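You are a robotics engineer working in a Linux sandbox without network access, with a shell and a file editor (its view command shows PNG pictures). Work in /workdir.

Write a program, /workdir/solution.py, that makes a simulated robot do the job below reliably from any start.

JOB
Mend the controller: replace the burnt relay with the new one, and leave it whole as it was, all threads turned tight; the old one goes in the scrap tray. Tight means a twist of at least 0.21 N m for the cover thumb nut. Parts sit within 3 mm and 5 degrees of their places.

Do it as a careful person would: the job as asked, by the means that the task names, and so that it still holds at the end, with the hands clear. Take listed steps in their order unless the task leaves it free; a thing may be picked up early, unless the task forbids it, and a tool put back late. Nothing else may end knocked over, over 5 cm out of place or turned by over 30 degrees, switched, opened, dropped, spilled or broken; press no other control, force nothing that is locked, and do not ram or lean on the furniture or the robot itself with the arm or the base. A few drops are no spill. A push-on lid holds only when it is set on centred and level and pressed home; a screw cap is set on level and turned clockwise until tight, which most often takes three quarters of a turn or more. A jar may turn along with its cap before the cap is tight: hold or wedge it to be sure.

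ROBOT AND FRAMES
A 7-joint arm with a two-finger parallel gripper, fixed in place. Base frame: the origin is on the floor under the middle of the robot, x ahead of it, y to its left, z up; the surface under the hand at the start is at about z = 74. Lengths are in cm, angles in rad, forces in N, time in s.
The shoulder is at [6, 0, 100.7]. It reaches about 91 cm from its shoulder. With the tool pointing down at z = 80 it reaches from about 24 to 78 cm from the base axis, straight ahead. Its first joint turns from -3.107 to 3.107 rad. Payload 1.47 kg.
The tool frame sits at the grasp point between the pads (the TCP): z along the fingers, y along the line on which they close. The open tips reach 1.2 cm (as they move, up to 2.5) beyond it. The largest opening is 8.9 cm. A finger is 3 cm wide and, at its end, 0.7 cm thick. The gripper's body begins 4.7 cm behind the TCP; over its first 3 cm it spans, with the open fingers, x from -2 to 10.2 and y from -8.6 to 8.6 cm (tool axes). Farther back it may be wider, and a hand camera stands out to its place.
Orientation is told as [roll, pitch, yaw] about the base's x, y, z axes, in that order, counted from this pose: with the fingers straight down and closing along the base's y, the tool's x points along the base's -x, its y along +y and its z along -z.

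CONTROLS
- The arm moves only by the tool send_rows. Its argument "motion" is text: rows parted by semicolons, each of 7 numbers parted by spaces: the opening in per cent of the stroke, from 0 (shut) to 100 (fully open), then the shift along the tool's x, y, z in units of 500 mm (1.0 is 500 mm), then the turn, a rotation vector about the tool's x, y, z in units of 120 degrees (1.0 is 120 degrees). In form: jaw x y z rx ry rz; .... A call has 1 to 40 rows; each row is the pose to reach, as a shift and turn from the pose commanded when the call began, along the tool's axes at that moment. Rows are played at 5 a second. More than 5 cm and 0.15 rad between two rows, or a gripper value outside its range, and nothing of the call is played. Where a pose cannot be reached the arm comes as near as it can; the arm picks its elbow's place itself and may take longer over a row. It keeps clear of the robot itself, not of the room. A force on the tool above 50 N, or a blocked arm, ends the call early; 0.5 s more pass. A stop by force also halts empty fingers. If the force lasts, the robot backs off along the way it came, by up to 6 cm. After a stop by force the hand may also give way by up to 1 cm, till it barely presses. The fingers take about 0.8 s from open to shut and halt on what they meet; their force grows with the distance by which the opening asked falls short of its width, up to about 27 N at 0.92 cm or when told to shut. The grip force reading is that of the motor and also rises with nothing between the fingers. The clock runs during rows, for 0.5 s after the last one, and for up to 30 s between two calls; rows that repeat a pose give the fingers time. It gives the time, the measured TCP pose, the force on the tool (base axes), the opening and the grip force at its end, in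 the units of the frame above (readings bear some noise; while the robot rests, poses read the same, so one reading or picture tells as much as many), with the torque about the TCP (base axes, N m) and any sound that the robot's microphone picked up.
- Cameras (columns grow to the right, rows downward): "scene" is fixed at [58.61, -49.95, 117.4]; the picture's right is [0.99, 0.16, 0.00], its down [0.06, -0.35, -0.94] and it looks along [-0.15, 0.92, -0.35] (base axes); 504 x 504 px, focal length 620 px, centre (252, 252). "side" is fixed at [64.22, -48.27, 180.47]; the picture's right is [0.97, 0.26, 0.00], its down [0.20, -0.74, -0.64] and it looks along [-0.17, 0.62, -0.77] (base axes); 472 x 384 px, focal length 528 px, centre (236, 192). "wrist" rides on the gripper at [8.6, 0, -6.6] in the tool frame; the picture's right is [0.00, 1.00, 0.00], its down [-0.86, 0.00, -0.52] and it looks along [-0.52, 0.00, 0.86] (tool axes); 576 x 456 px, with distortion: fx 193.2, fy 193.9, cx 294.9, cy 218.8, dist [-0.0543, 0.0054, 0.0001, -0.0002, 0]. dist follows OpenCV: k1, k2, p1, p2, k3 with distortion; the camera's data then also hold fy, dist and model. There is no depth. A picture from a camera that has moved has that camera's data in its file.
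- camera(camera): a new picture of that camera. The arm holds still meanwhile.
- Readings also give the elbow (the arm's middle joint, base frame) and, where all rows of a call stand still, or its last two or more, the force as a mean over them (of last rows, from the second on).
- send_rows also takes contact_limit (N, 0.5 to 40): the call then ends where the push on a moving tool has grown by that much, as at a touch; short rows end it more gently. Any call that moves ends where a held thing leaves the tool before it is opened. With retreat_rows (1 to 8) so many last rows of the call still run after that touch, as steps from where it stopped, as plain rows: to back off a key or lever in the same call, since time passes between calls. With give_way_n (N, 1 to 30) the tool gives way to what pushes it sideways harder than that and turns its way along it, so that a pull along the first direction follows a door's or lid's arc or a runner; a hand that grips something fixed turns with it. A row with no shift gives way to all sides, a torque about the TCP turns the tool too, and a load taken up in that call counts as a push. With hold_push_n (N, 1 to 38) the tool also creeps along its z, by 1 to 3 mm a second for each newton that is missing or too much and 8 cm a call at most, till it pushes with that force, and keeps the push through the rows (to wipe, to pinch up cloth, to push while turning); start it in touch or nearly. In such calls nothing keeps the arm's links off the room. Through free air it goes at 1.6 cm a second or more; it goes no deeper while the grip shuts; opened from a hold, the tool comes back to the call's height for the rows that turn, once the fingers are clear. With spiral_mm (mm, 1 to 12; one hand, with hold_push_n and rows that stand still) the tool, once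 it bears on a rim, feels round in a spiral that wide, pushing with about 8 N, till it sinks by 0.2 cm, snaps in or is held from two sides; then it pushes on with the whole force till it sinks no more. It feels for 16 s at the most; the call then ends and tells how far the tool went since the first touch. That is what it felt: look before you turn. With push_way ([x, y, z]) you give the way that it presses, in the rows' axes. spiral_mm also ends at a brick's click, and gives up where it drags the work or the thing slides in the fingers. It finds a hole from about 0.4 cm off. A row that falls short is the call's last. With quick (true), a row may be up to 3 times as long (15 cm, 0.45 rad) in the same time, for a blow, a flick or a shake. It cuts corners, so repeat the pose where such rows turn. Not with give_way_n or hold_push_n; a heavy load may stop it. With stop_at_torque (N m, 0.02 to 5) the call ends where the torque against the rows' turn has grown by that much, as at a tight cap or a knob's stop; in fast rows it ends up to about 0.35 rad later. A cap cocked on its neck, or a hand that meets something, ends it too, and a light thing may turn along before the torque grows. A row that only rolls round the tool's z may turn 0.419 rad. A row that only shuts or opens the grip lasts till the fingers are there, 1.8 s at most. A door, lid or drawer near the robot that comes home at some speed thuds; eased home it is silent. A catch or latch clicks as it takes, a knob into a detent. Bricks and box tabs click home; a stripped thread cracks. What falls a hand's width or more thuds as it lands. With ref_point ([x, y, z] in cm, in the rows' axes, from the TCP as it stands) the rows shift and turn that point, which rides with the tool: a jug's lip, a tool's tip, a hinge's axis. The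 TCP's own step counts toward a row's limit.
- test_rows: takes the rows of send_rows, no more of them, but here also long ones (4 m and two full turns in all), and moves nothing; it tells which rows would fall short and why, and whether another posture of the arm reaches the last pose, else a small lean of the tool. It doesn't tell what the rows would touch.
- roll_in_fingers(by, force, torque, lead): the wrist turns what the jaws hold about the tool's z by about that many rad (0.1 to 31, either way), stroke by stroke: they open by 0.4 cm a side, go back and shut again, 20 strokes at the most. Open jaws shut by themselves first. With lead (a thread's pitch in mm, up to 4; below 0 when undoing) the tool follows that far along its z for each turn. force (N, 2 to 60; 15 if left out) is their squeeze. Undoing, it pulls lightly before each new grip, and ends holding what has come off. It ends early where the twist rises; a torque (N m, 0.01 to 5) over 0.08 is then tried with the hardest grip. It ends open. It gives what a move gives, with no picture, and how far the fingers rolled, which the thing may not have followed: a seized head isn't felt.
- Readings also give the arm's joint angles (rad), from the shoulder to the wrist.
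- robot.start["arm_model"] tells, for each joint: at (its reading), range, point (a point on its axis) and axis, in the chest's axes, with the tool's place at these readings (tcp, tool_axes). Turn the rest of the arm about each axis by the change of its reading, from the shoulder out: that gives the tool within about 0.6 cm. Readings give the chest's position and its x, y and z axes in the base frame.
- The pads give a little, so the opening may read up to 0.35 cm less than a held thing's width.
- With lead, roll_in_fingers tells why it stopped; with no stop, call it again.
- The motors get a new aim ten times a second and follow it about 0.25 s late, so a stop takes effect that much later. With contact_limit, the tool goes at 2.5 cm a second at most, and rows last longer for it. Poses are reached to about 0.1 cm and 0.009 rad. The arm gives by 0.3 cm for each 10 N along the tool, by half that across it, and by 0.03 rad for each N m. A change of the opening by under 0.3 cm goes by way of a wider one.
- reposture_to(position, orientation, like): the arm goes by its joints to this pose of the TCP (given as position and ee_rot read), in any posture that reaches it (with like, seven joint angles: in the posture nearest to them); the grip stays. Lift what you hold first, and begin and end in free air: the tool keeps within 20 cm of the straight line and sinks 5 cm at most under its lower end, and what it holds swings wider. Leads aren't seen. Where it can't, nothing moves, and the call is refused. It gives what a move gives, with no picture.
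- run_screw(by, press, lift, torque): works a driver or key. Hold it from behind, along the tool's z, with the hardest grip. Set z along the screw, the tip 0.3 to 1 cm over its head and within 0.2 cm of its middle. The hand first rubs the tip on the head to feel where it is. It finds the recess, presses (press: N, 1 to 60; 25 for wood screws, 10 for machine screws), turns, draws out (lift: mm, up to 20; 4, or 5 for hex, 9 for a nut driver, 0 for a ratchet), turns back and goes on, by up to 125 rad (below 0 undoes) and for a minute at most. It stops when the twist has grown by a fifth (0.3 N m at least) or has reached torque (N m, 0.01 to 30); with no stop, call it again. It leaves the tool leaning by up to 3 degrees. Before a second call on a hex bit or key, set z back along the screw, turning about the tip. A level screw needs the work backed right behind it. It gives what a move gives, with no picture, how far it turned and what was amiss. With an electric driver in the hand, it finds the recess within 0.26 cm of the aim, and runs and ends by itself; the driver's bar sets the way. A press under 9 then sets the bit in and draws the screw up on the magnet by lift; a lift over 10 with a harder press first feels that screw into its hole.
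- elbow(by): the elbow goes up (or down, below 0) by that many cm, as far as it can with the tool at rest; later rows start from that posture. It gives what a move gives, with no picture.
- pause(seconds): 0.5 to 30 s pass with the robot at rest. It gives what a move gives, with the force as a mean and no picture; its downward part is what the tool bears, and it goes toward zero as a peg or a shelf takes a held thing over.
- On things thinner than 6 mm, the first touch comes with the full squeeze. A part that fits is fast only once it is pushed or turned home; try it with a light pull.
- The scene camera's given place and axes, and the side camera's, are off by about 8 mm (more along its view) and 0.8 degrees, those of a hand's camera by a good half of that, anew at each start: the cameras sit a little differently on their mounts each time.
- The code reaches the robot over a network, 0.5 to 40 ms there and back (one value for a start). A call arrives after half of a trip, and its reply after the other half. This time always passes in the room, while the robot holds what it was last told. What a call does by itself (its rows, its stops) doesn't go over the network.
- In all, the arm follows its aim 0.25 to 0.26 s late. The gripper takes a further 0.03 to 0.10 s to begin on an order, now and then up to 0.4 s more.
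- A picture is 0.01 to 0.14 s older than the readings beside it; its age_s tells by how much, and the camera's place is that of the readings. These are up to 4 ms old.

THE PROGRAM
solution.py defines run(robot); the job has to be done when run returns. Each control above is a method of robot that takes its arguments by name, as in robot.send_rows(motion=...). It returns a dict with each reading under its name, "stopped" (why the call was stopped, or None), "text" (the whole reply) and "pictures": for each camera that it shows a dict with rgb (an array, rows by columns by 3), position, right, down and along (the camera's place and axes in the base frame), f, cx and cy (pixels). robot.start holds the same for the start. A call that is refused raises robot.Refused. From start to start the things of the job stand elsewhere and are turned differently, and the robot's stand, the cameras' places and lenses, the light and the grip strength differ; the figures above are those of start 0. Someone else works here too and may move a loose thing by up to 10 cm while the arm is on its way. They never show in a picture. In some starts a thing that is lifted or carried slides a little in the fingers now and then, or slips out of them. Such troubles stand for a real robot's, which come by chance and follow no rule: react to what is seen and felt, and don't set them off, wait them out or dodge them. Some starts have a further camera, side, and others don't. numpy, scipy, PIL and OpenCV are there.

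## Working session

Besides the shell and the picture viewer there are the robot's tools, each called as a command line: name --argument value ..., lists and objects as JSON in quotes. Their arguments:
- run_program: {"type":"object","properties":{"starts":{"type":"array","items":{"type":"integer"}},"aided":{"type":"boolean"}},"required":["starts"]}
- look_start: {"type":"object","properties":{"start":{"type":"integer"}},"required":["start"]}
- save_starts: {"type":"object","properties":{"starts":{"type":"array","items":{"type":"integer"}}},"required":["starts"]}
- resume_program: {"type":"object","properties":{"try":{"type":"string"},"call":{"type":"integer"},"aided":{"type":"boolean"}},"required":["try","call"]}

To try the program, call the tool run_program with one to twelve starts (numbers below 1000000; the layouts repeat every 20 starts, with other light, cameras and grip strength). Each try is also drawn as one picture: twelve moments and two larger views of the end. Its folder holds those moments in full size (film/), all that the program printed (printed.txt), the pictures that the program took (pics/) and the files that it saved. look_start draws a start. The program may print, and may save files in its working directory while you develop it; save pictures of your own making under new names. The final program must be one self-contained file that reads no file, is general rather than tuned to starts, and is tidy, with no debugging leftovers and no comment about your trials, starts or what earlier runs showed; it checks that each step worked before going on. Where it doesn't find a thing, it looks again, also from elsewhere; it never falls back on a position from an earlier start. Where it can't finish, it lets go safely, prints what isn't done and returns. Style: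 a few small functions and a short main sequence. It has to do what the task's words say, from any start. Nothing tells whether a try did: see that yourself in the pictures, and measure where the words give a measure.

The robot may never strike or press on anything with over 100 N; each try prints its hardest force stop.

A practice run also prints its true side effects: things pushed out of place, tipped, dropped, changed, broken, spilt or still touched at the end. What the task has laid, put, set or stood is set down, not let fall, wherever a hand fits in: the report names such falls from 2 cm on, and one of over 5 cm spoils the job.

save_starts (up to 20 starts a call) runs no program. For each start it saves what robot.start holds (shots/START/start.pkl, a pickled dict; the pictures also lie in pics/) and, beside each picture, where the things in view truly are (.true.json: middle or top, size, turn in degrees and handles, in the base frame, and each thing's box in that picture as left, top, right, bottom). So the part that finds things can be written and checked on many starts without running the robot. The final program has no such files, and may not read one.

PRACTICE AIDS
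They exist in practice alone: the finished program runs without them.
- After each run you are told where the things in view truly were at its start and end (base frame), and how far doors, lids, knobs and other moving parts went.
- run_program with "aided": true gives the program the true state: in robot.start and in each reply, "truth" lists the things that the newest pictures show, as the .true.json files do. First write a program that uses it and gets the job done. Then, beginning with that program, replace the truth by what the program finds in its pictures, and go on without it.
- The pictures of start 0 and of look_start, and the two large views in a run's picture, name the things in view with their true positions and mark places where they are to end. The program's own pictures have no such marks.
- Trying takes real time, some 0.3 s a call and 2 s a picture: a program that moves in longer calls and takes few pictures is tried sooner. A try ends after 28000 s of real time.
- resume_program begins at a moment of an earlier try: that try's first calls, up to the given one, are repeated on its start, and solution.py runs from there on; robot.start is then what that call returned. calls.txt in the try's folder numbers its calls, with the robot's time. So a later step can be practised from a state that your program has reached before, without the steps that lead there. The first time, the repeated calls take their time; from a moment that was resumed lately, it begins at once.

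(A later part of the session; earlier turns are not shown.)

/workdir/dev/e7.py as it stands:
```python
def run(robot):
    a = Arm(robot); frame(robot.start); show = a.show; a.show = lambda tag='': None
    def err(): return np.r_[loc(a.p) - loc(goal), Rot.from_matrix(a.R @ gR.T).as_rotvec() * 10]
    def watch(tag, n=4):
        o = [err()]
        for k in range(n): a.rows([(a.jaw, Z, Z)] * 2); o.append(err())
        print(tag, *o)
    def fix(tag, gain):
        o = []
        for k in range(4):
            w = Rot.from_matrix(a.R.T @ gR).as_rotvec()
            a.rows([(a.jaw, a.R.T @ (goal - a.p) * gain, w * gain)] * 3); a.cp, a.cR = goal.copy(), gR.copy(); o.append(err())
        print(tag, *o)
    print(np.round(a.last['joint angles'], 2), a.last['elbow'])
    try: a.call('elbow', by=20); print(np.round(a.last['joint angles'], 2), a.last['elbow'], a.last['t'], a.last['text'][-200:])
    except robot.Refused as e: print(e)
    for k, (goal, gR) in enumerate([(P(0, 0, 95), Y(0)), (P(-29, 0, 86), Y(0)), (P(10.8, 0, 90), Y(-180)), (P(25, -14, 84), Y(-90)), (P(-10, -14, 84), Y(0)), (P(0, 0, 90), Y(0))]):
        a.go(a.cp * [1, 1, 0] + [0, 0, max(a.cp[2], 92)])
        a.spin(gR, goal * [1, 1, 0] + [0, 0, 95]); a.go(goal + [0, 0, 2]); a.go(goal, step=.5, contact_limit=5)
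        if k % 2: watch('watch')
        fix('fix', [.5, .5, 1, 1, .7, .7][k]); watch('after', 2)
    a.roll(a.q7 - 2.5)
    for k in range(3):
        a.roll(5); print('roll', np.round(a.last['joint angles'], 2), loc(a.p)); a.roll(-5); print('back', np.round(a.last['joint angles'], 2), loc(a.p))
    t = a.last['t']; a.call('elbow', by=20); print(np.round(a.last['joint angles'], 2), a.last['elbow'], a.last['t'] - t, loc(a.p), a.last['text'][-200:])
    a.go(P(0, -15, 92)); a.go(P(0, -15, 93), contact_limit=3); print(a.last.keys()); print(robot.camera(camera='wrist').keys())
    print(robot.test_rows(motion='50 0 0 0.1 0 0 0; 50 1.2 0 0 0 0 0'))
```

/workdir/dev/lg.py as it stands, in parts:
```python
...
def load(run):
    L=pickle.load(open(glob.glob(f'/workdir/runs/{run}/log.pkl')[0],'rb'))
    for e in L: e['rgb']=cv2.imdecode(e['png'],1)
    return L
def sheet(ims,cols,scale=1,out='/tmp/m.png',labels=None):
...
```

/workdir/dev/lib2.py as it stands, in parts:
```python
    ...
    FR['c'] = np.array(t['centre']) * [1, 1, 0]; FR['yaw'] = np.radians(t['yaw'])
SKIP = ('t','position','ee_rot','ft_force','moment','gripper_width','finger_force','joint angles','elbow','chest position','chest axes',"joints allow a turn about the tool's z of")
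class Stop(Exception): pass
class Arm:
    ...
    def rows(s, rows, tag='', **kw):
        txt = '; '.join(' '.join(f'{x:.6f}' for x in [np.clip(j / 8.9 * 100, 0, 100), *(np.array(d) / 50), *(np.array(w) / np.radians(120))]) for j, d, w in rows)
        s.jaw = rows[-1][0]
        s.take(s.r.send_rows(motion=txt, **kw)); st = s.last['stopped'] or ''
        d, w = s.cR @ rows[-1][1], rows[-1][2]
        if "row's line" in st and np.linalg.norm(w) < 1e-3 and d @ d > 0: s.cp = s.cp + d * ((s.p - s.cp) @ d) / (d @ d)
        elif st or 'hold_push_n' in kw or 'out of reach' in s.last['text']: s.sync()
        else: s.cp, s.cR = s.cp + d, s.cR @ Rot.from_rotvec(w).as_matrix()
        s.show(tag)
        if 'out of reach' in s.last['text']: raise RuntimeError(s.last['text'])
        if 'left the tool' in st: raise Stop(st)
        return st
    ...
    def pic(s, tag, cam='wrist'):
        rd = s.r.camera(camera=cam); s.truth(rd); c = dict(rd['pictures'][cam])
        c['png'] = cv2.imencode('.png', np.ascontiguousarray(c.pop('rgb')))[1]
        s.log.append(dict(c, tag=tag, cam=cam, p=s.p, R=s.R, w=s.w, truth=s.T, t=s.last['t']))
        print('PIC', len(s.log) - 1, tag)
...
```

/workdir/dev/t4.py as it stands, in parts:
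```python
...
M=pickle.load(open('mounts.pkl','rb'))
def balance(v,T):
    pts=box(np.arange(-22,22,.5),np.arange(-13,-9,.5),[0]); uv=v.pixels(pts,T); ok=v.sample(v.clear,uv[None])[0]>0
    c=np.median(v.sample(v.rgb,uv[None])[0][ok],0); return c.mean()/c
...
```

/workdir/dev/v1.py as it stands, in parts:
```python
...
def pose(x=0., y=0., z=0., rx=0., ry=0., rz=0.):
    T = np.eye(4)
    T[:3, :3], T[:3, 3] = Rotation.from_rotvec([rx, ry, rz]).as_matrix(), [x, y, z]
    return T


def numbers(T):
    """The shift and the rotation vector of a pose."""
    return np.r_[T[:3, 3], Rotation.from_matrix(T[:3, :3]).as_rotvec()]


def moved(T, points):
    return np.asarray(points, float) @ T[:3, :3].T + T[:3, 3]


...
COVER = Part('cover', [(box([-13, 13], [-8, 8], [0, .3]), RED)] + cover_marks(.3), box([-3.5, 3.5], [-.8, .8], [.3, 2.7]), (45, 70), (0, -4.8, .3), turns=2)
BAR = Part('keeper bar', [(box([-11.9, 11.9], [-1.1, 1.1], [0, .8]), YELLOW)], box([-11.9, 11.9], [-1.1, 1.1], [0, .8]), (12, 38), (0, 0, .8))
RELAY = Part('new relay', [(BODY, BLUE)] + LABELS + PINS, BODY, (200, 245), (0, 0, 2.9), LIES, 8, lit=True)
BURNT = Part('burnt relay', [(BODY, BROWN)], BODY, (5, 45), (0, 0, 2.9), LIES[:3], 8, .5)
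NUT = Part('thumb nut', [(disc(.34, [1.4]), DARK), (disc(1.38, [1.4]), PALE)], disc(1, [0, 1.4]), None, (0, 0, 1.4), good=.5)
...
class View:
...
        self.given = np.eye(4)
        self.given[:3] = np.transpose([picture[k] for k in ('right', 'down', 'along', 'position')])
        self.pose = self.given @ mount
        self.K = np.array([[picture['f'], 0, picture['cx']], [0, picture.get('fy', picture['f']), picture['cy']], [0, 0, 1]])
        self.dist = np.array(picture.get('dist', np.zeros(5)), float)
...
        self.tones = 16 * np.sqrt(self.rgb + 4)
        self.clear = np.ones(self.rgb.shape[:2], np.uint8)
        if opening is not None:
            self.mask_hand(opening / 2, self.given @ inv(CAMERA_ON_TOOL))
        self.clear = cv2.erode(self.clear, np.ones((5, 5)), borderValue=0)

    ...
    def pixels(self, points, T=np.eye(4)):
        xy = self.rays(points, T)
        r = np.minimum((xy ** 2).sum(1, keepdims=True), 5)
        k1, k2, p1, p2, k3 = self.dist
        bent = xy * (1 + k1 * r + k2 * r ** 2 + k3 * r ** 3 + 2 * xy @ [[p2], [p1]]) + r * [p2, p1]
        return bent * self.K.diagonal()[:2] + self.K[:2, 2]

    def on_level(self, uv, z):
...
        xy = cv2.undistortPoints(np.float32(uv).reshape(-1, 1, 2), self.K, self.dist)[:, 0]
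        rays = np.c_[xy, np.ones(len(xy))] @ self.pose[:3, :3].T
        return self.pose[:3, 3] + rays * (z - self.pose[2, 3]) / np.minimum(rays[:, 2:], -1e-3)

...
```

```bash
cd /workdir; for s in 9 16; do grep -E "^(watch|fix|after)" runs/011_start$s/printed.txt | sed 's/  */ /g'; echo; done
```

```text
fix [0.01 0.02 0.08 0. 0. 0. ] [-0.02 0.02 -0.02 0. 0. 0. ] [-0.02 0.02 -0.01 0. 0. 0. ] [-0.02 0.02 -0.01 0. 0. 0. ]
after [-0.02 0.02 -0.01 0. 0. 0. ] [-0.02 0.02 -0.01 0. 0. 0. ] [-0.02 0.02 -0.01 0. 0. 0. ]
watch [ 0.03 -0.04 -0.02 -0.01 0.01 0. ] [ 0.02 -0.01 0.01 0. 0. 0. ] [ 0.03 -0.02 0. 0. 0. 0. ] [ 0.03 -0.02 0. 0. 0. 0. ] [ 0.03 -0.02 0. 0. 0. 0. ]
fix [-0.06 -0. 0.01 0. 0. 0. ] [ 0.04 -0.01 0.02 0. 0. 0. ] [-0.06 0.02 0.02 0. 0. 0. ] [ 0.03 -0.01 0. 0. 0. 0. ]
after [ 0.03 -0.01 0. 0. 0. 0. ] [ 0.03 -0.01 0. 0. 0. 0. ] [ 0.02 -0.01 0. 0. 0. 0. ]
fix [-0.01 -0. -0.03 0.03 0. 0.02] [-0.02 0.01 -0.03 -0.05 -0.02 0.02] [-0.02 0. 0.06 0.03 -0. -0.09] [ 0.02 0.07 -0.03 0.03 -0. -0. ]
after [ 0.02 0.07 -0.03 0.03 -0. -0. ] [ 0.01 0.06 -0.04 0.03 0. 0.02] [ 0.01 0.06 -0.04 0.03 0. 0.02]
watch [ 0.29 0.19 -0.03 -0.01 0.04 0.05] [ 0.29 0.19 0. -0.01 0.04 0.05] [ 0.29 0.19 -0.01 -0.01 0.04 0.05] [ 0.29 0.19 -0.01 -0.01 0.04 0.05] [ 0.29 0.19 -0.01 -0.01 0.04 0.05]
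fix [-0.12 -0.05 0.06 0. -0.03 0. ] [ 0.04 0.02 -0.04 0. -0.03 0. ] [ 0.04 0.03 -0.04 -0.04 0.06 0. ] [-0.1 -0.04 -0.05 0. -0.03 0. ]
after [-0.1 -0.04 -0.05 0. -0.03 0. ] [-0.1 -0.04 -0.05 0. -0.03 0. ] [-0.1 -0.04 -0.05 0. -0.03 0. ]
fix [-0.03 -0.04 0. 0.03 -0. -0.04] [ 0. 0.03 0.01 -0.03 -0.03 0.01] [-0.04 -0.03 0. -0.03 -0.03 0.01] [-0.04 -0.03 0. -0.03 -0.03 0.01]
after [-0.04 -0.03 0. -0.03 -0.03 0.01] [-0.04 -0.03 0. -0.03 -0.03 0.01] [-0.03 -0.02 0. -0.03 -0.03 0.01]
watch [ 0.01 0.07 -0.02 0.01 0.04 0.02] [ 0.03 0.06 -0.05 0.01 0.04 0.02] [ 0.03 0.06 -0.04 0.01 0.04 0.02] [ 0.03 0.06 -0.05 0.01 0.04 0.02] [ 0.03 0.06 -0.05 0.01 0.04 0.02]
fix [-0.03 -0.01 -0.07 0.01 0.04 0.03] [ 0.04 0.06 0.06 0.05 -0.05 -0.06] [-0.03 -0.01 0.05 -0.07 -0. 0.03] [ 0.11 0.04 -0.07 0.01 0.04 0.03]
after [ 0.11 0.04 -0.07 0.01 0.04 0.03] [ 0.11 0.04 -0.06 0.03 0.03 0.03] [ 0.11 0.04 -0.06 0.03 0.03 0.03]

fix [ 0.04 0.01 0.04 0. 0. -0.01] [ 0.04 0.01 0.04 0. 0. -0.02] [-0.02 0.11 -0.04 0. 0. 0. ] [ 0.04 0.01 -0.07 0. 0. -0.02]
after [ 0.04 0.01 -0.07 0. 0. -0.02] [ 0.04 0.01 -0.07 0. 0. -0.02] [ 0.04 0.01 -0.07 0. 0. -0.02]
watch [-0.11 -0.01 -0.12 -0.01 -0.01 -0.02] [-0.12 -0.01 -0.12 0. 0. -0.01] [-0.13 -0.01 -0.12 0. 0. -0.02] [-0.13 -0.01 -0.12 0. 0. 0. ] [-0.13 -0.01 -0.12 0. 0. -0.02]
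fix [ 0.07 -0.01 -0.01 0. 0. -0.02] [ 0.06 -0.01 -0.01 0. 0. -0.02] [-0.02 -0.1 -0.01 0. 0. 0. ] [-0.03 0.06 0.02 0. 0. -0.02]
after [-0.03 0.06 0.02 0. 0. -0.02] [-0.03 0.05 0.02 0. 0. -0.02] [-0.03 0.05 0.02 0. 0. -0.02]
fix [-0.03 0.05 -0.04 0.01 -0.01 0.02] [ 0.01 0.01 -0.02 0.01 -0.01 0.02] [ 0.01 -0.02 0.05 0.01 -0.01 0.02] [ 0. -0.01 0.04 -0.08 -0.02 -0.07]
after [ 0. -0.01 0.04 -0.08 -0.02 -0.07] [ 0. -0.01 0.04 -0.08 -0.02 -0.07] [ 0. -0.01 0.04 -0.06 -0.01 -0.07]
watch [ 0.14 -0.11 0.06 -0.06 0.04 -0.07] [ 0.14 -0.11 0.07 -0.06 0.01 -0.05] [ 0.14 -0.11 0.07 -0.06 0.01 -0.05] [ 0.14 -0.11 0.07 -0.06 0.01 -0.05] [ 0.14 -0.11 0.07 -0.06 0.01 -0.05]
fix [-0.02 0.03 -0.04 0.03 0.03 0.03] [-0.1 -0.06 -0.03 0.03 0.03 0.03] [ 0.05 0.01 0.07 -0.03 -0.07 -0.05] [-0.09 0.03 -0.02 -0.03 0.03 -0.03]
after [-0.09 0.03 -0.02 -0.03 0.03 -0.03] [-0.1 0.03 -0.03 -0.03 0.03 -0.03] [-0.1 0.03 -0.03 -0.03 0.03 -0.03]
fix [-0.06 0.08 0.02 -0. 0.04 0. ] [-0.02 -0.02 0.02 0.01 -0.05 0. ] [-0.02 -0.01 0.02 0. 0.04 -0.01] [-0.01 -0.01 0.02 0. 0.04 -0.01]
after [-0.01 -0.01 0.02 0. 0.04 -0.01] [-0.01 -0.01 0.02 0. 0.04 -0.01] [-0.01 -0.01 0.02 0. 0.04 -0.01]
watch [-0.04 -0.07 -0.09 -0.01 -0.04 -0.01] [-0.04 -0.04 -0.06 -0.01 -0.04 -0.01] [-0.04 -0.04 -0.07 -0.01 -0.04 -0.01] [-0.04 -0.04 -0.07 -0.01 -0.04 -0.01] [-0.04 -0.04 -0.07 -0.01 -0.04 -0.01]
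fix [ 0.02 0.04 0.05 -0.02 0.04 0. ] [ 0.02 0.04 0.04 -0.02 0.04 0. ] [-0.04 -0.04 -0.04 -0.01 -0.04 -0.01] [ 0.1 -0.03 -0.05 -0.01 -0.04 -0.01]
after [ 0.1 -0.03 -0.05 -0.01 -0.04 -0.01] [ 0.1 -0.03 -0.05 -0.01 -0.04 -0.01] [ 0.1 -0.03 -0.05 -0.01 -0.04 -0.01]
```

```bash
cd /workdir/dev; cat > t5.py <<'E'
from t4 import *
ims=[];lab=[]
for s in [0,2,7,8,9,11,13]:
    L=load(f'009_start{s}'); mount,C=M[s]; bal=balance(View(L[0],L[0]['w'],mount),C); dz=C[2,3]-74
    for tag,side,k in [('cover_hover',-1,0),('cover_in',-1,0),('cover_in',1,0),('nut2_over',1,0),('nut2_over',-1,1),('nut_held',1,0),('bar_in',-1,0),('burnt_hover',-1,0)]:
        c=[e for e in L if e['tag']==tag]; e=c[min(k,len(c)-1)]; v=View(e,e['w'],mount,bal)
        u=v.pixels([[10.8*side,0,8.1]],C)[0].astype(int)
        ims.append(e['rgb'][max(0,u[1]-14):u[1]+14,u[0]-14:u[0]+14]); lab.append(f'{s} {tag}')
sheet(ims,8,5,labels=lab)
for s in range(20):
    T=__import__('json').load(open(f'../shots/{s}/pics/000_scene.true.json'))['things']+__import__('json').load(open(f'../shots/{s}/pics/000_side.true.json'))['things']
    c=[t for t in T if t['name']=='kiln controller'][0]; C=inv(pose(*c['centre'][:2],0,rz=np.radians(c['yaw'])))
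    d={t['name']:(*moved(C,t.get('centre',t.get('top')))[:2].round(0),t['yaw']-c['yaw']) for t in T}
    print(s,*[f"{k[:6]} {np.array(d[k],int)}" for k in ('relay','scrap tray','spares holder','leaflet') if k in d],end=' | ' if s%2==0 else '\n')
E
python3 t5.py
```

```text
0 relay [ 39  -5 102] scrap  [25  6  0] | 1 relay [36 -8 38] scrap  [25  6  0]
2 relay [ 14 -15 174] scrap  [25  6  0] spares [23 -8  0] | 3 relay [ 28 -15  99] scrap  [25  6  0] spares [23 -8  0] leafle [-6 23 -8]Traceback (most recent call last):
  File "/workdir/dev/t5.py", line 12, in <module>
    c=[t for t in T if t['name']=='kiln controller'][0]; C=inv(pose(*c['centre'][:2],0,rz=np.radians(c['yaw'])))
      ~~~~~~~~~~~~~~~~~~~~~~~~~~~~~~~~~~~~~~~~~~~~~~^^^
IndexError: list index out of range
```

View /tmp/m.png

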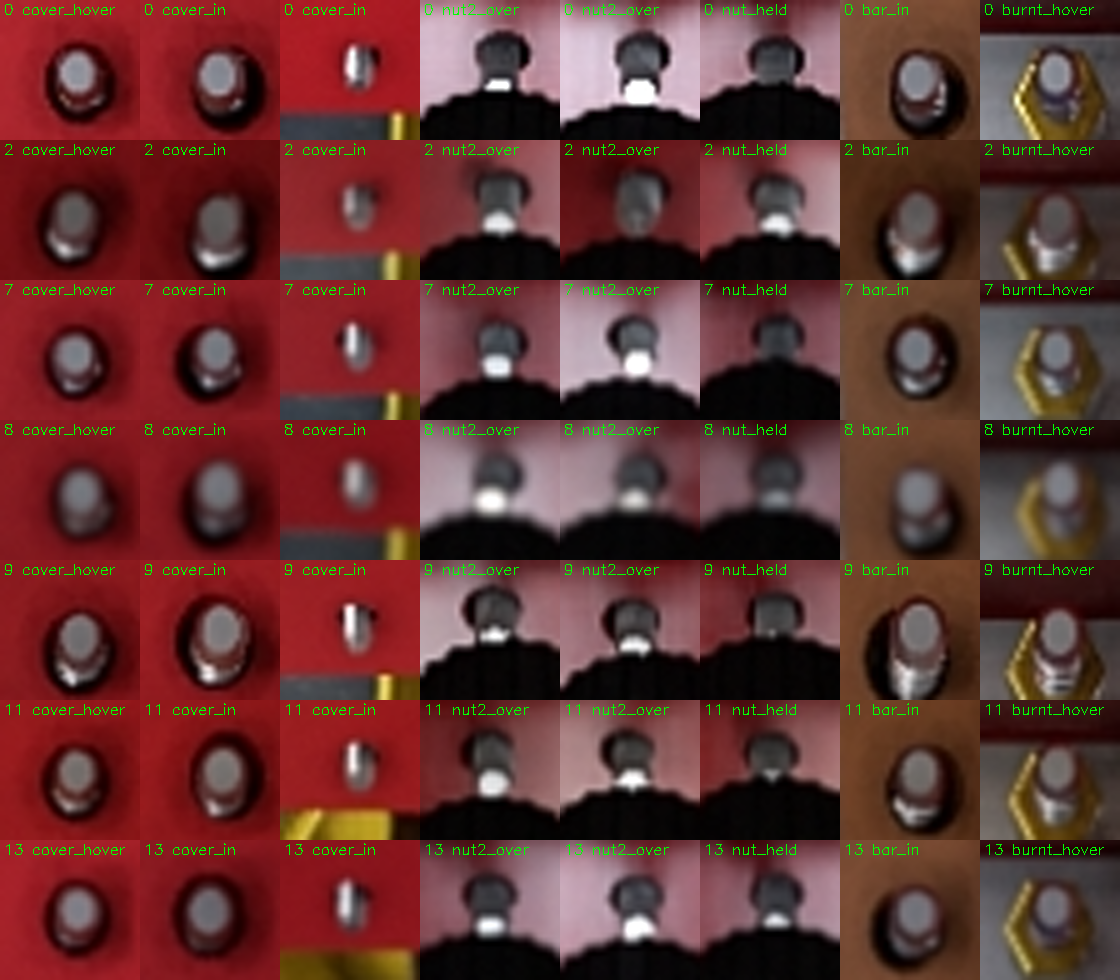

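```bash
cd /workdir/dev; cat > main.py <<'E'
"""Mends the kiln controller: opens it, swaps the burnt relay for the new one and closes it again.

Lengths are in cm and angles in rad; poses are 4 x 4 matrices. A part's own frame has its origin under
its middle, x along its long side and z up. Parts are found by fitting their outlines to pictures.
"""
import itertools
from dataclasses import dataclass, replace

import cv2
import numpy as np
from numpy.linalg import inv, norm
from scipy.spatial.transform import Rotation


class Retry(Exception):
    """A step went wrong in a way that another attempt may put right."""


# ---------------------------------------------------------------- geometry

def pose(x=0., y=0., z=0., rx=0., ry=0., rz=0.):
    T = np.eye(4)
    T[:3, :3], T[:3, 3] = Rotation.from_rotvec([rx, ry, rz]).as_matrix(), [x, y, z]
    return T


def numbers(T):
    """The shift and the rotation vector of a pose."""
    return np.r_[T[:3, 3], Rotation.from_matrix(T[:3, :3]).as_rotvec()]


def moved(T, points):
    return np.asarray(points, float) @ T[:3, :3].T + T[:3, 3]


def turned(T, by):
    """The pose turned on the spot; the turn is told in the base's axes."""
    return pose(*T[:3, 3]) @ by @ pose(*-T[:3, 3]) @ T


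def heading(T):
    return np.arctan2(-T[0, 1], T[1, 1])


def wrap(angle):
    return (angle + np.pi) % (2 * np.pi) - np.pi


def box(xs, ys, zs):
    return np.array(list(itertools.product(xs, ys, zs)), float)


def disc(radius, z):
    return np.array([[radius * np.cos(a), radius * np.sin(a), z] for a in np.arange(16) * np.pi / 8])


def behind(block, eye, points):
    """Which points a block, given by its corners, hides from the eye."""
    t = (np.array([block.min(0) + .02, block.max(0) - .02])[:, None] - eye) / (points - eye + 1e-9)
    enter, leave = t.min(0).max(1), t.max(0).min(1)
    return (enter < leave) & (enter < 1) & (leave > 0)


def gaps(block, points):
    """How far points are from a block."""
    return norm(np.maximum(block.min(0) - points, points - block.max(0)).clip(0), axis=1)


# ---------------------------------------------------------------- the parts and the hand

@dataclass(eq=False)
class Part:
    name: str
    patches: list               # (corners, colour) of convex patches; the search starts from the first
    solid: np.ndarray           # the block that is gripped, and that hides what is behind it
    hues: tuple = None          # of the first patch; none for a dark hole
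    rests: tuple = (np.eye(4),)  # the ways in which it can lie
    turns: int = 1              # how many headings to try; 0 for a round part
    lit: bool = False           # its upper face stands out as pale
    good: float = .6            # the score from which a fit is believed

    @property
    def corners(self):
        return np.concatenate([self.solid] + [corners for corners, _ in self.patches])

    def apart(self, A, B):
        """The farthest that a point of the part is from itself in the two poses."""
        points = self.corners if self.turns else self.solid * [0, 0, 1]
        return norm(moved(A, points) - moved(B, points), axis=1).max()


QUARTER = np.pi / 2
RED, UNRED, YELLOW, BLUE, BROWN = (1, -1, 0), (-1, 1, 0), (0, 1, -1), (-1, 0, 1), (.7, -1.4, 0)
PALE, DARK = (0, 1, 0), (0, -1, 0)
TABLE = 74.                                     # roughly; the survey measures it
RIM, LID, STUD_TOP, CARRY = 7.4, 7.7, 8.4, 11.  # heights over the table
STUD_X, SLOT_XS, RELAY_Z, BAR_Z = 10.8, (-6.2, 0, 6.2), 1.3, 6.3


def cover_patches(bottom, top):
    slots = [(box([x - .2, x + .2], [3, 6.6], [top]), UNRED) for x in np.arange(-5, 6) * 1.2]
    return [(box([-6, 6], [-6.5, -3.1], [top]), YELLOW), (box([-13, 13], [-8, 8], [bottom, top]), RED)] + slots


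HANDLE, SHELL = box([-3.5, 3.5], [-.8, .8], [.3, 2.7]), box([-13, 13], [-8, 8], [0, RIM])
BODY, STRIP = box([-1.4, 1.4], [-1.7, 1.7], [.8, 5]), box([-11.9, 11.9], [-1.1, 1.1], [0, .8])
LABELS = [(box([-1.3, 1.3], [y], [2.7, 4.6]), PALE) for y in (-1.7, 1.7)]
PINS = [(box([x - .28, x + .28], [y], [0, .8]), YELLOW) for x in (-.7, .7) for y in (-.85, .85)]
LIES = (pose(), pose(rx=QUARTER), pose(ry=QUARTER), pose(rx=np.pi))
TUB = np.r_[box([-5.6, 5.6], [-4.6, 4.6], [0]), box([-5.9, 5.9], [-4.9, 4.9], [3])]

CONTROLLER = Part('controller', cover_patches(0, LID), HANDLE + [0, 0, RIM], (45, 70), turns=2)
CASE = Part('case', [(SHELL, RED)], SHELL * .01)
COVER = Part('cover', cover_patches(0, .3), HANDLE, (45, 70), turns=2)
BAR = Part('keeper bar', [(STRIP, YELLOW)], STRIP, (12, 38))
RELAY = Part('new relay', [(BODY, BLUE)] + LABELS + PINS, BODY, (200, 245), LIES, 8, lit=True, good=.55)
BURNT = Part('burnt relay', [(BODY, BROWN)], BODY, (3, 36), LIES[:3], 8, good=.55)
TRAY = Part('scrap tray', [(TUB, YELLOW)], TUB * .01, (45, 70), turns=8)
STUD = Part('stud', [(disc(.21, 0), (0, 0, 1))], disc(.1, -1), turns=0)
NUT = Part('nut', [(disc(.34, 1.4), DARK), (disc(1.38, 1.4), PALE)], box([-1.4, 1.4], [-1.4, 1.4], [0, 1.4]), turns=0, good=.5)
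NUTS = {side: replace(NUT, name=f'{word} thumb nut') for side, word in ((1, 'right'), (-1, 'left'))}

WALLS = [box([-13, 13], [y], [0, RIM]) for y in (-8, 8)] + [box([x], [-8, 8], [0, RIM]) for x in (-13, 13)]
BACKDROP = [box([-32, 32], [11.5 + .4 * z, 40], [0, z + 5]) for z in range(0, 25, 5)]  # kept free for the leaflet
PARKING = {NUTS[1]: (-4, -15), NUTS[-1]: (-12, -15), COVER: (-30, 0), BAR: (-32, -13.5), RELAY: (5, -15.5)}
LOOKOUTS = [(26, 3), (0, -9), (-26, 3), (0, 3), (36, -6), (-36, -6), (16, -9), (-16, -9)]

DOWN = pose(ry=np.pi)           # the tool pointing down
TIP = 2.47                      # from the tool's origin to the fingertips
LENS = pose(8.6, 0, -6.6, ry=-.543) @ pose(rz=QUARTER)
FLAT, LOOSE = np.array([2, 2, 0, 0, 0, .5]), np.array([2, 2, 1, .1, .1, .5])


def hand_points(opening):
    """Points all over the hand, in the tool's frame."""
    half = opening / 2
    fingers = [box([-1.5, 0, 1.5], [-y, y], [z]) for y, z in ((half + .7, TIP), (half + 1.1, .5), (half + 2.5, -1.5), (half + 4, -4))]
    return np.concatenate(fingers + [box(np.linspace(-2, 10, 9), np.linspace(-4.5, 4.5, 7), [-4.7, -8]),
                                     box([-4.5, 0, 4.5], [-4.5, 0, 4.5], [-10, -14, -18, -22])])


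# ---------------------------------------------------------------- seeing

class View:
    """A picture with its camera. With an opening it is the hand's camera, and the hand is masked."""

    def __init__(self, picture, opening=None, mount=np.eye(4), balance=1.):
        self.given = np.eye(4)
        self.given[:3] = np.transpose([picture[key] for key in ('right', 'down', 'along', 'position')])
        self.pose = self.given @ mount
        self.focal, self.centre = np.array([picture['f'], picture.get('fy', picture['f'])]), np.array([picture['cx'], picture['cy']])
        self.dist = np.array(picture.get('dist', np.zeros(5)), float)
        self.rgb = cv2.GaussianBlur(np.float32(picture['rgb'] * balance), (0, 0), .6)
        self.clear = np.pad(np.ones(np.subtract(self.rgb.shape[:2], 6), np.uint8), 3)
        if opening is not None:
            self.mask_hand(opening / 2)

    def mask_hand(self, half):
        self.clear[int(self.centre[1] + .62 * self.focal[1]):] = 0
        tip = TIP + .15 - .06 * half ** 2
        finger = np.r_[box([-1.6, 1.6], [half + .25, half + 1], [tip]), box([-1.6, 1.6], [half + .25, half + 1.6], [tip - 4])]
        link = np.r_[box([-2, 2], [half + .6, half + 2.8], [tip - 4]), box([-2, 2], [2, half + 4.5], [-5])]
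        for corners, side in itertools.product((finger, link), (1, -1)):
            uv = self.pixels(corners * [1, side, 1], self.given @ inv(LENS))
            cv2.fillConvexPoly(self.clear, cv2.convexHull(np.int32(uv.round())), 0)

    def rays(self, points, T):
        q = moved(inv(self.pose) @ T, points)
        return q[:, :2] / np.maximum(q[:, 2:], .05)

    def pixels(self, points, T):
        xy = self.rays(points, T)
        r = np.minimum((xy ** 2).sum(1, keepdims=True), 5)
        k1, k2, p1, p2, k3 = self.dist
        bent = xy * (1 + k1 * r + k2 * r ** 2 + k3 * r ** 3 + 2 * xy @ [[p2], [p1]]) + r * [p2, p1]
        return bent * self.focal + self.centre

    def on_level(self, uv, z):
        """Where the rays through these pixels meet the height z."""
        xy = cv2.undistortPoints(((uv - self.centre) / self.focal)[:, None], np.eye(3), self.dist)[:, 0]
        rays = np.c_[xy, np.ones(len(xy))] @ self.pose[:3, :3].T
        return self.pose[:3, 3] + rays * (z - self.pose[2, 3]) / np.minimum(rays[:, 2:], -1e-3)

    def colours(self, points, T):
        """The colours at these points of the frame T, and which of the points are in sight."""
        uv = self.pixels(points, T)[None]
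        return sample(self.rgb, uv)[0], sample(self.clear, uv)[0] > 0

    def blobs(self, hues):
        """The borders of the patches of these hues, or of the small dark spots."""
        if hues:
            hue, saturation, value = cv2.split(cv2.cvtColor(self.rgb, cv2.COLOR_RGB2HSV))
            mask = (hue > hues[0]) & (hue < hues[1]) & (saturation > .3) & (saturation * value > 12)
            mask = cv2.morphologyEx(np.uint8(mask), cv2.MORPH_OPEN, np.ones((2, 2)))
        else:
            mask = self.rgb.max(2) < .6 * cv2.morphologyEx(self.rgb.min(2), cv2.MORPH_CLOSE, np.ones((17, 17)))
        borders, _ = cv2.findContours(np.uint8(mask) & self.clear, cv2.RETR_LIST, cv2.CHAIN_APPROX_NONE)
        return [border[:, 0] for border in borders if len(border) > (24 if hues else 3)]

    def outline(self, part, T):
        """The points of the patches' outlines that are in sight, their pixels, inward normals and colours."""
        top = part.solid[np.argsort(moved(T, part.solid)[:, 2])[4:]]
        points, sides, inks = [], [], []
        for corners, ink in part.patches + [(top, PALE)] * part.lit:
            flat = np.float32(self.rays(corners, T) * self.focal)
            ring = cv2.convexHull(flat, returnPoints=False)[:, 0]
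            if points and cv2.contourArea(flat[ring]) < .7 * cv2.arcLength(flat[ring], True):
                continue
            side = corners[np.roll(ring, -1)] - corners[ring]
            count = np.ceil(12 * norm(side, axis=1) / (norm(side, axis=1).sum() + .01) ** .5 + 1e-6).astype(int)
            which = np.repeat(np.arange(len(ring)), count)
            share = (np.arange(len(which)) - (count.cumsum() - count)[which] + .5) / count[which]
            points.append(corners[ring][which] + share[:, None] * side[which])
            sides.append(side[which])
            inks += [ink] * len(which)
        points = np.concatenate(points)
        uv = self.pixels(points, T)
        along = self.pixels(points + 1e-3 * np.concatenate(sides), T) - uv
        normals = along[:, ::-1] * [-1, 1] / (norm(along, axis=1, keepdims=True) + 1e-12)
        seen = (sample(self.clear, uv[None])[0] > 0) & ~behind(part.solid, moved(inv(T), self.pose[:3, 3]), points)
        return points[seen], uv[seen], normals[seen], np.float32(inks)[seen]

    def edges(self, uv, normals, inks, reach):
        """How many pixels along each normal the colour sets in, and how clearly, from 0 to 1."""
        steps = np.arange(-reach - 2, reach + 2.1, .5)
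        line = sample(self.rgb, uv[:, None] + steps[:, None] * normals[:, None])
        rise, toned = (((v[:, 4:] - v[:, :-4]) * inks[:, None]).sum(2).clip(0) for v in (line, 16 * np.sqrt(line + 4)))
        steps, inner = steps[2:-2], toned[:, 1:-1]
        peaks = inner * (inner >= toned[:, :-2]) * (inner > toned[:, 2:])
        best = (np.sqrt(peaks) * np.exp(-(steps[1:-1] / reach) ** 2)).argmax(1)
        near = rise ** 3 * (abs(steps - steps[best + 1, None]) < 1.6) + 1e-9
        return near @ steps / near.sum(1), (peaks[np.arange(len(uv)), best] / 15).clip(0, 1)


def sample(image, uv):
    return cv2.remap(image, np.float32(uv.clip(-9, 9999)), None, cv2.INTER_LINEAR)


def fit(part, guess, views, slack, reach, rounds=6, axes=np.eye(4), lens_slack=np.zeros(6)):
    """Draws the part's outline onto the edges in the views; gives its pose, a score and a correction of the lens.

    The slack tells how far the pose may be off along and about the axes; the reach, how far off edges are sought.
    """
    frame = pose(*guess[:3, 3] - axes[:3, 3]) @ axes
    sigma, p = np.r_[slack * np.r_[1, 1, 1, [part.turns > 0] * 3], lens_slack], np.zeros(12)
    free = np.flatnonzero(sigma)
    nudges, prior = 1e-4 * np.eye(12)[free], sigma[free] ** -2.

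    def placed(p, view=None):
        T = frame @ pose(*p[:6]) @ inv(frame) @ guess
        return view.pose @ inv(view.pose @ pose(*p[6:])) @ T if view and lens_slack.any() else T

    for k in range(rounds):
        rows = []
        for view in views:
            points, uv, normals, inks = view.outline(part, placed(p, view))
            if len(points) < 8:
                return guess, 0., np.eye(4)
            pixels = max(2, round(reach * .6 ** k * view.focal[0] / norm(guess[:3, 3] - view.pose[:3, 3])))
            slopes = [((view.pixels(points, placed(p + nudge, view)) - uv) * normals).sum(1) / 1e-4 for nudge in nudges]
            rows.append([*view.edges(uv, normals, inks, pixels), *slopes])
        gap, weight, *slopes = np.hstack(rows)
        J, step = np.transpose(slopes), np.zeros(len(free))
        for width in (pixels, pixels / 2, pixels / 4):
            w = weight / (1 + ((gap - J @ step) / width) ** 2) ** 2
            step = np.linalg.solve(J.T * w @ J + np.diag(prior), J.T * w @ gap - prior * p[free])
        p[free] += step
    return placed(p), np.mean(weight * np.exp(-(gap - J @ step) ** 2 / 2)), pose(*p[6:])


def refine(part, guess, views, slack=LOOSE, reach=.8, axes=np.eye(4)):
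    """Fits the large patches first and then all; gives the pose and its score."""
    large = replace(part, patches=part.patches[:2]) if len(part.patches) > 9 else part
    T = fit(large, guess, views, slack, reach, axes=axes)[0]
    return fit(part, T, views, slack, .2, 2, axes)[:2]


def guesses(part, view, level):
    """Poses in which the part, resting at this height, would account for a blob of its colour."""
    mark = part.patches[0][0]
    for blob, rest in itertools.product(view.blobs(part.hues), part.rests):
        rest = pose(z=level - moved(rest, part.corners)[:, 2].min()) @ rest
        middle = moved(rest, mark.mean(0))
        (x, y), sides, angle = cv2.minAreaRect(np.float32(view.on_level(blob, middle[2])[:, :2]))
        if .4 < max(sides) / np.ptp(mark, axis=0).max() < 1.9:
            for turn in np.linspace(0, 360, max(1, part.turns), endpoint=False):
                yield pose(x, y, rz=np.radians(angle + 90 * (sides[1] > sides[0]) + turn)) @ pose(*-middle[:2]) @ rest


def detect(part, views, levels, allowed=lambda T: True, known=()):
    """The best pose of the part in these views, or None."""
    reach = min(2, .3 * np.ptp(part.corners, axis=0).max())
    starts = filter(allowed, (T for level in levels for T in guesses(part, views[-1], level)))
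    rough = sorted((fit(part, T, views, FLAT, reach, 5)[:2] for T in starts), key=lambda found: -found[1])
    fine = [refine(part, T, views, reach=reach) for T in [T for T, _ in rough[:6]] + list(known)]
    T, score = max((found for found in fine if allowed(found[0])), key=lambda found: found[1], default=(None, 0))
    return levelled(part, T) if score > part.good else None


def levelled(part, T):
    """The pose laid flat, if it is that but for the noise of the pictures."""
    axis = T[:3, abs(T[2, :3]).argmax()]
    flat = turned(T, pose(0, 0, 0, *np.cross(axis * np.sign(axis[2]), [0, 0, 1])))
    return flat if part.apart(T, flat) < .35 else T


# ---------------------------------------------------------------- moving

class Arm:
    def __init__(self, robot):
        self.robot, self.holding = robot, 0     # the width of what is held
        self.note(robot.start)
        self.opening = self.width

    def note(self, reply):
        self.tool = pose(*reply['position'], *Rotation.from_euler('xyz', reply['ee_rot']).as_rotvec()) @ DOWN
        self.width, self.wrist = reply['gripper_width'], reply['joint angles'][6]
        self.stopped, self.text = reply['stopped'] or '', reply['text']
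        if self.holding and (self.width < self.holding - .45 or 'left the tool' in self.stopped):
            self.holding = 0
            raise Retry('it slipped out of the fingers')

    def motion(self, rows):
        """The text for rows of six numbers, each relative to the pose at which they begin."""
        scale = np.repeat([50, np.radians(120)], 3)
        return '; '.join(' '.join(f'{x:.6f}' for x in [min(100, self.opening / .089), *row / scale]) for row in np.array(rows))

    def play(self, rows, **guard):
        """Plays rows; tells whether the guard ended them."""
        self.note(self.robot.send_rows(motion=self.motion(rows), **guard))
        if 'out of reach' in self.text or (self.stopped and not guard):
            raise Retry(self.stopped or 'it is out of reach')
        return bool(self.stopped)

    def fingers(self, opening):
        self.opening, self.holding = opening, 0
        self.play(np.zeros((2, 6)))

    def turn_to(self, target):
        """The turn about the vertical that keeps the wrist off its stops, and the wrist's angle after it."""
        swing = wrap(np.arctan2(target[1, 3], target[0, 3]) - np.arctan2(self.tool[1, 3], self.tool[0, 3]))
        wrist = wrap(self.wrist + swing - heading(target) + heading(self.tool))
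        return self.wrist + swing - wrist, wrist

    def path(self, target, step):
        turn = self.turn_to(target)[0]
        start, lean = self.tool, numbers(inv(turned(self.tool, pose(rz=turn))) @ target)[3:]
        shift = target[:3, 3] - start[:3, 3]
        count = int(max(norm(shift) / step, (abs(turn) + norm(lean)) / .14)) + 1
        return [pose(*f * shift) @ turned(start, pose(rz=f * turn)) @ pose(0, 0, 0, *f * lean) for f in np.linspace(0, 1, count + 1)]

    def move(self, target, step=3., **guard):
        """Goes straight to the target and comes to rest; tells whether the guard ended the move."""
        path = self.path(target, step)
        for k in range(0, len(path) - 1, 20):
            rows = [numbers(inv(path[k]) @ T) for T in path[k + 1:k + 21]]
            if self.play(rows + rows[-1:] * 2 * (k + 21 >= len(path)), **guard):
                return True
        return False

    def rise(self, by, step=3., **guard):
        return self.move(pose(z=by) @ self.tool, step, **guard)

    def reaches(self, target):
        rows = [numbers(inv(self.tool) @ target)]
        return abs(self.turn_to(target)[1]) < 2.7 and 'every row is in reach' in self.robot.test_rows(motion=self.motion(rows))['text']

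    def settle(self, target, lever=0.):
        """Creeps onto the target till a point that far from the tool is well within a millimetre."""
        for _ in range(6):
            error = numbers(inv(self.tool) @ target)
            if norm(error[:2]) + lever * abs(error[5]) < .06 + .002 * lever and norm(error[3:5]) < .012:
                return
            self.play([.7 * error] * 3)

    def roll(self, by, pitch=0., rate=.41, **guard):
        """Turns about the tool's axis, clockwise from above, following a thread of this pitch."""
        angles = np.linspace(0, by, int(abs(by) / rate) + 2)[1:]
        return self.play([[0, 0, pitch * a / (2 * np.pi), 0, 0, a] for a in angles], **guard)

    def raise_elbow(self):
        self.note(self.robot.elbow(by=20))


# ---------------------------------------------------------------- the bench: where things are, and handling them

class Bench:
    def __init__(self, robot):
        self.robot, self.arm = robot, Arm(robot)
        self.mount, self.balance = np.eye(4), 1.    # corrections of the hand camera's place and colours
        self.case, self.slot, self.where = None, None, {}
        self.part, self.held, self.blocked = None, None, 0

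    def at(self, *place, **turn):
        """A pose told in the frame of the controller's case."""
        return self.case @ pose(*place, **turn)

    def picture(self):
        return self.robot.camera(camera='wrist')['pictures']['wrist']

    def look(self):
        return View(self.picture(), self.arm.width, self.mount, self.balance)

    def look_from(self, x, y, z, facing=-QUARTER):
        """A picture with the camera over this place of the case's frame and the tool at this height."""
        self.travel(self.at(x, y, z, rz=facing) @ DOWN @ pose(-LENS[0, 3]))
        return self.look()

    def travel(self, target):
        """Up, across, and down as far towards the target as is clear of everything on the table."""
        arm = self.arm
        points = hand_points(arm.width)
        if arm.holding:
            points = np.r_[points, moved(self.held, self.part.corners)]
        safe = self.case[2, 3] + CARRY - min((points @ T[2, :3]).min() for T in (arm.tool, target))
        if arm.tool[2, 3] < safe - .4:
            arm.rise(safe - arm.tool[2, 3], 2)
        arm.move(pose(z=max(0, safe - target[2, 3])) @ target, 2.5 if arm.holding else 4)

    def crowding(self, tool, opening, part):
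        """How much the hand would crowd other things in this pose, or have the case in its sight line."""
        hand, eye = moved(tool, hand_points(opening)), moved(inv(self.case) @ tool, LENS[:3, 3])
        blocks = [(self.case, block) for block in WALLS + BACKDROP]
        blocks += [(T, other.corners) for other, T in self.where.items() if other is not part]
        hidden = behind(SHELL, eye, moved(inv(self.case) @ tool, [[0, 0, TIP]]))[0]
        return hidden + sum(max(0, 1.5 - gaps(block, moved(inv(T), hand)).min()) ** 2 for T, block in blocks)

    def choose(self, options, part, skip=0):
        """Of (tool pose, opening, cost) options, the one in reach that leaves the hand the most room."""
        def cost(option):
            turn, wrist = self.arm.turn_to(option[0])
            return self.crowding(*option[:2], part) + option[2] + .03 * abs(turn) + .03 * abs(wrist)
        usable = list(itertools.islice((o for o in sorted(options, key=cost) if self.arm.reaches(o[0])), skip + 1))
        if not usable:
            raise Retry(f'the {part.name} is out of reach')
        return usable[-1][:2]

    def grip_for(self, part, T, lean=0.):
        """The tool's pose and the width at which to take a part that lies at T; leaning towards its top end."""
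        size, up = np.ptp(part.solid, axis=0), abs(T[2, :3]).argmax()
        middle = T @ pose(*part.solid.mean(0))
        z, options = -T[:3, up] * np.sign(T[2, up]), []
        for across, sign in itertools.product({0, 1, 2} - {up}, (1, -1)):
            grip = middle.copy()
            grip[:3, :3] = np.transpose([np.cross(sign * T[:3, across], z), sign * T[:3, across], z])
            grip = grip @ pose(z=min(2.4, size[up] - .17) - size[up] / 2 - TIP)
            if size[across] < 3.6 and not lean:
                spins = [0] if part.turns else [-np.pi / 6, 0, np.pi / 6]
                options += [(grip @ pose(rz=spin), size[across] + 1.6, .5 * (across != 1) * part.turns / 8) for spin in spins]
            elif size[across] < 3.6 and grip[:3, 0] @ T[:3, 2] < 0:
                grip = pose(z=self.case[2, 3] + 3 - grip[2, 3]) @ grip @ pose(-1.8, ry=lean)
                options.append((grip, size[across] + 1.6, 0))
        grip, opening = self.choose(options, part, self.blocked % 3)
        return grip, opening - 1.6

    def plausible(self, part, T, view):
        """Whether the part could be there and in sight, and not be mistaken for another thing."""
        middle = moved(inv(self.case) @ T, part.solid.mean(0))
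        x, y, z = middle
        over_case = gaps(SHELL[:, :2], middle[None, :2])[0] < (12 if part in (COVER, BAR) else 1)
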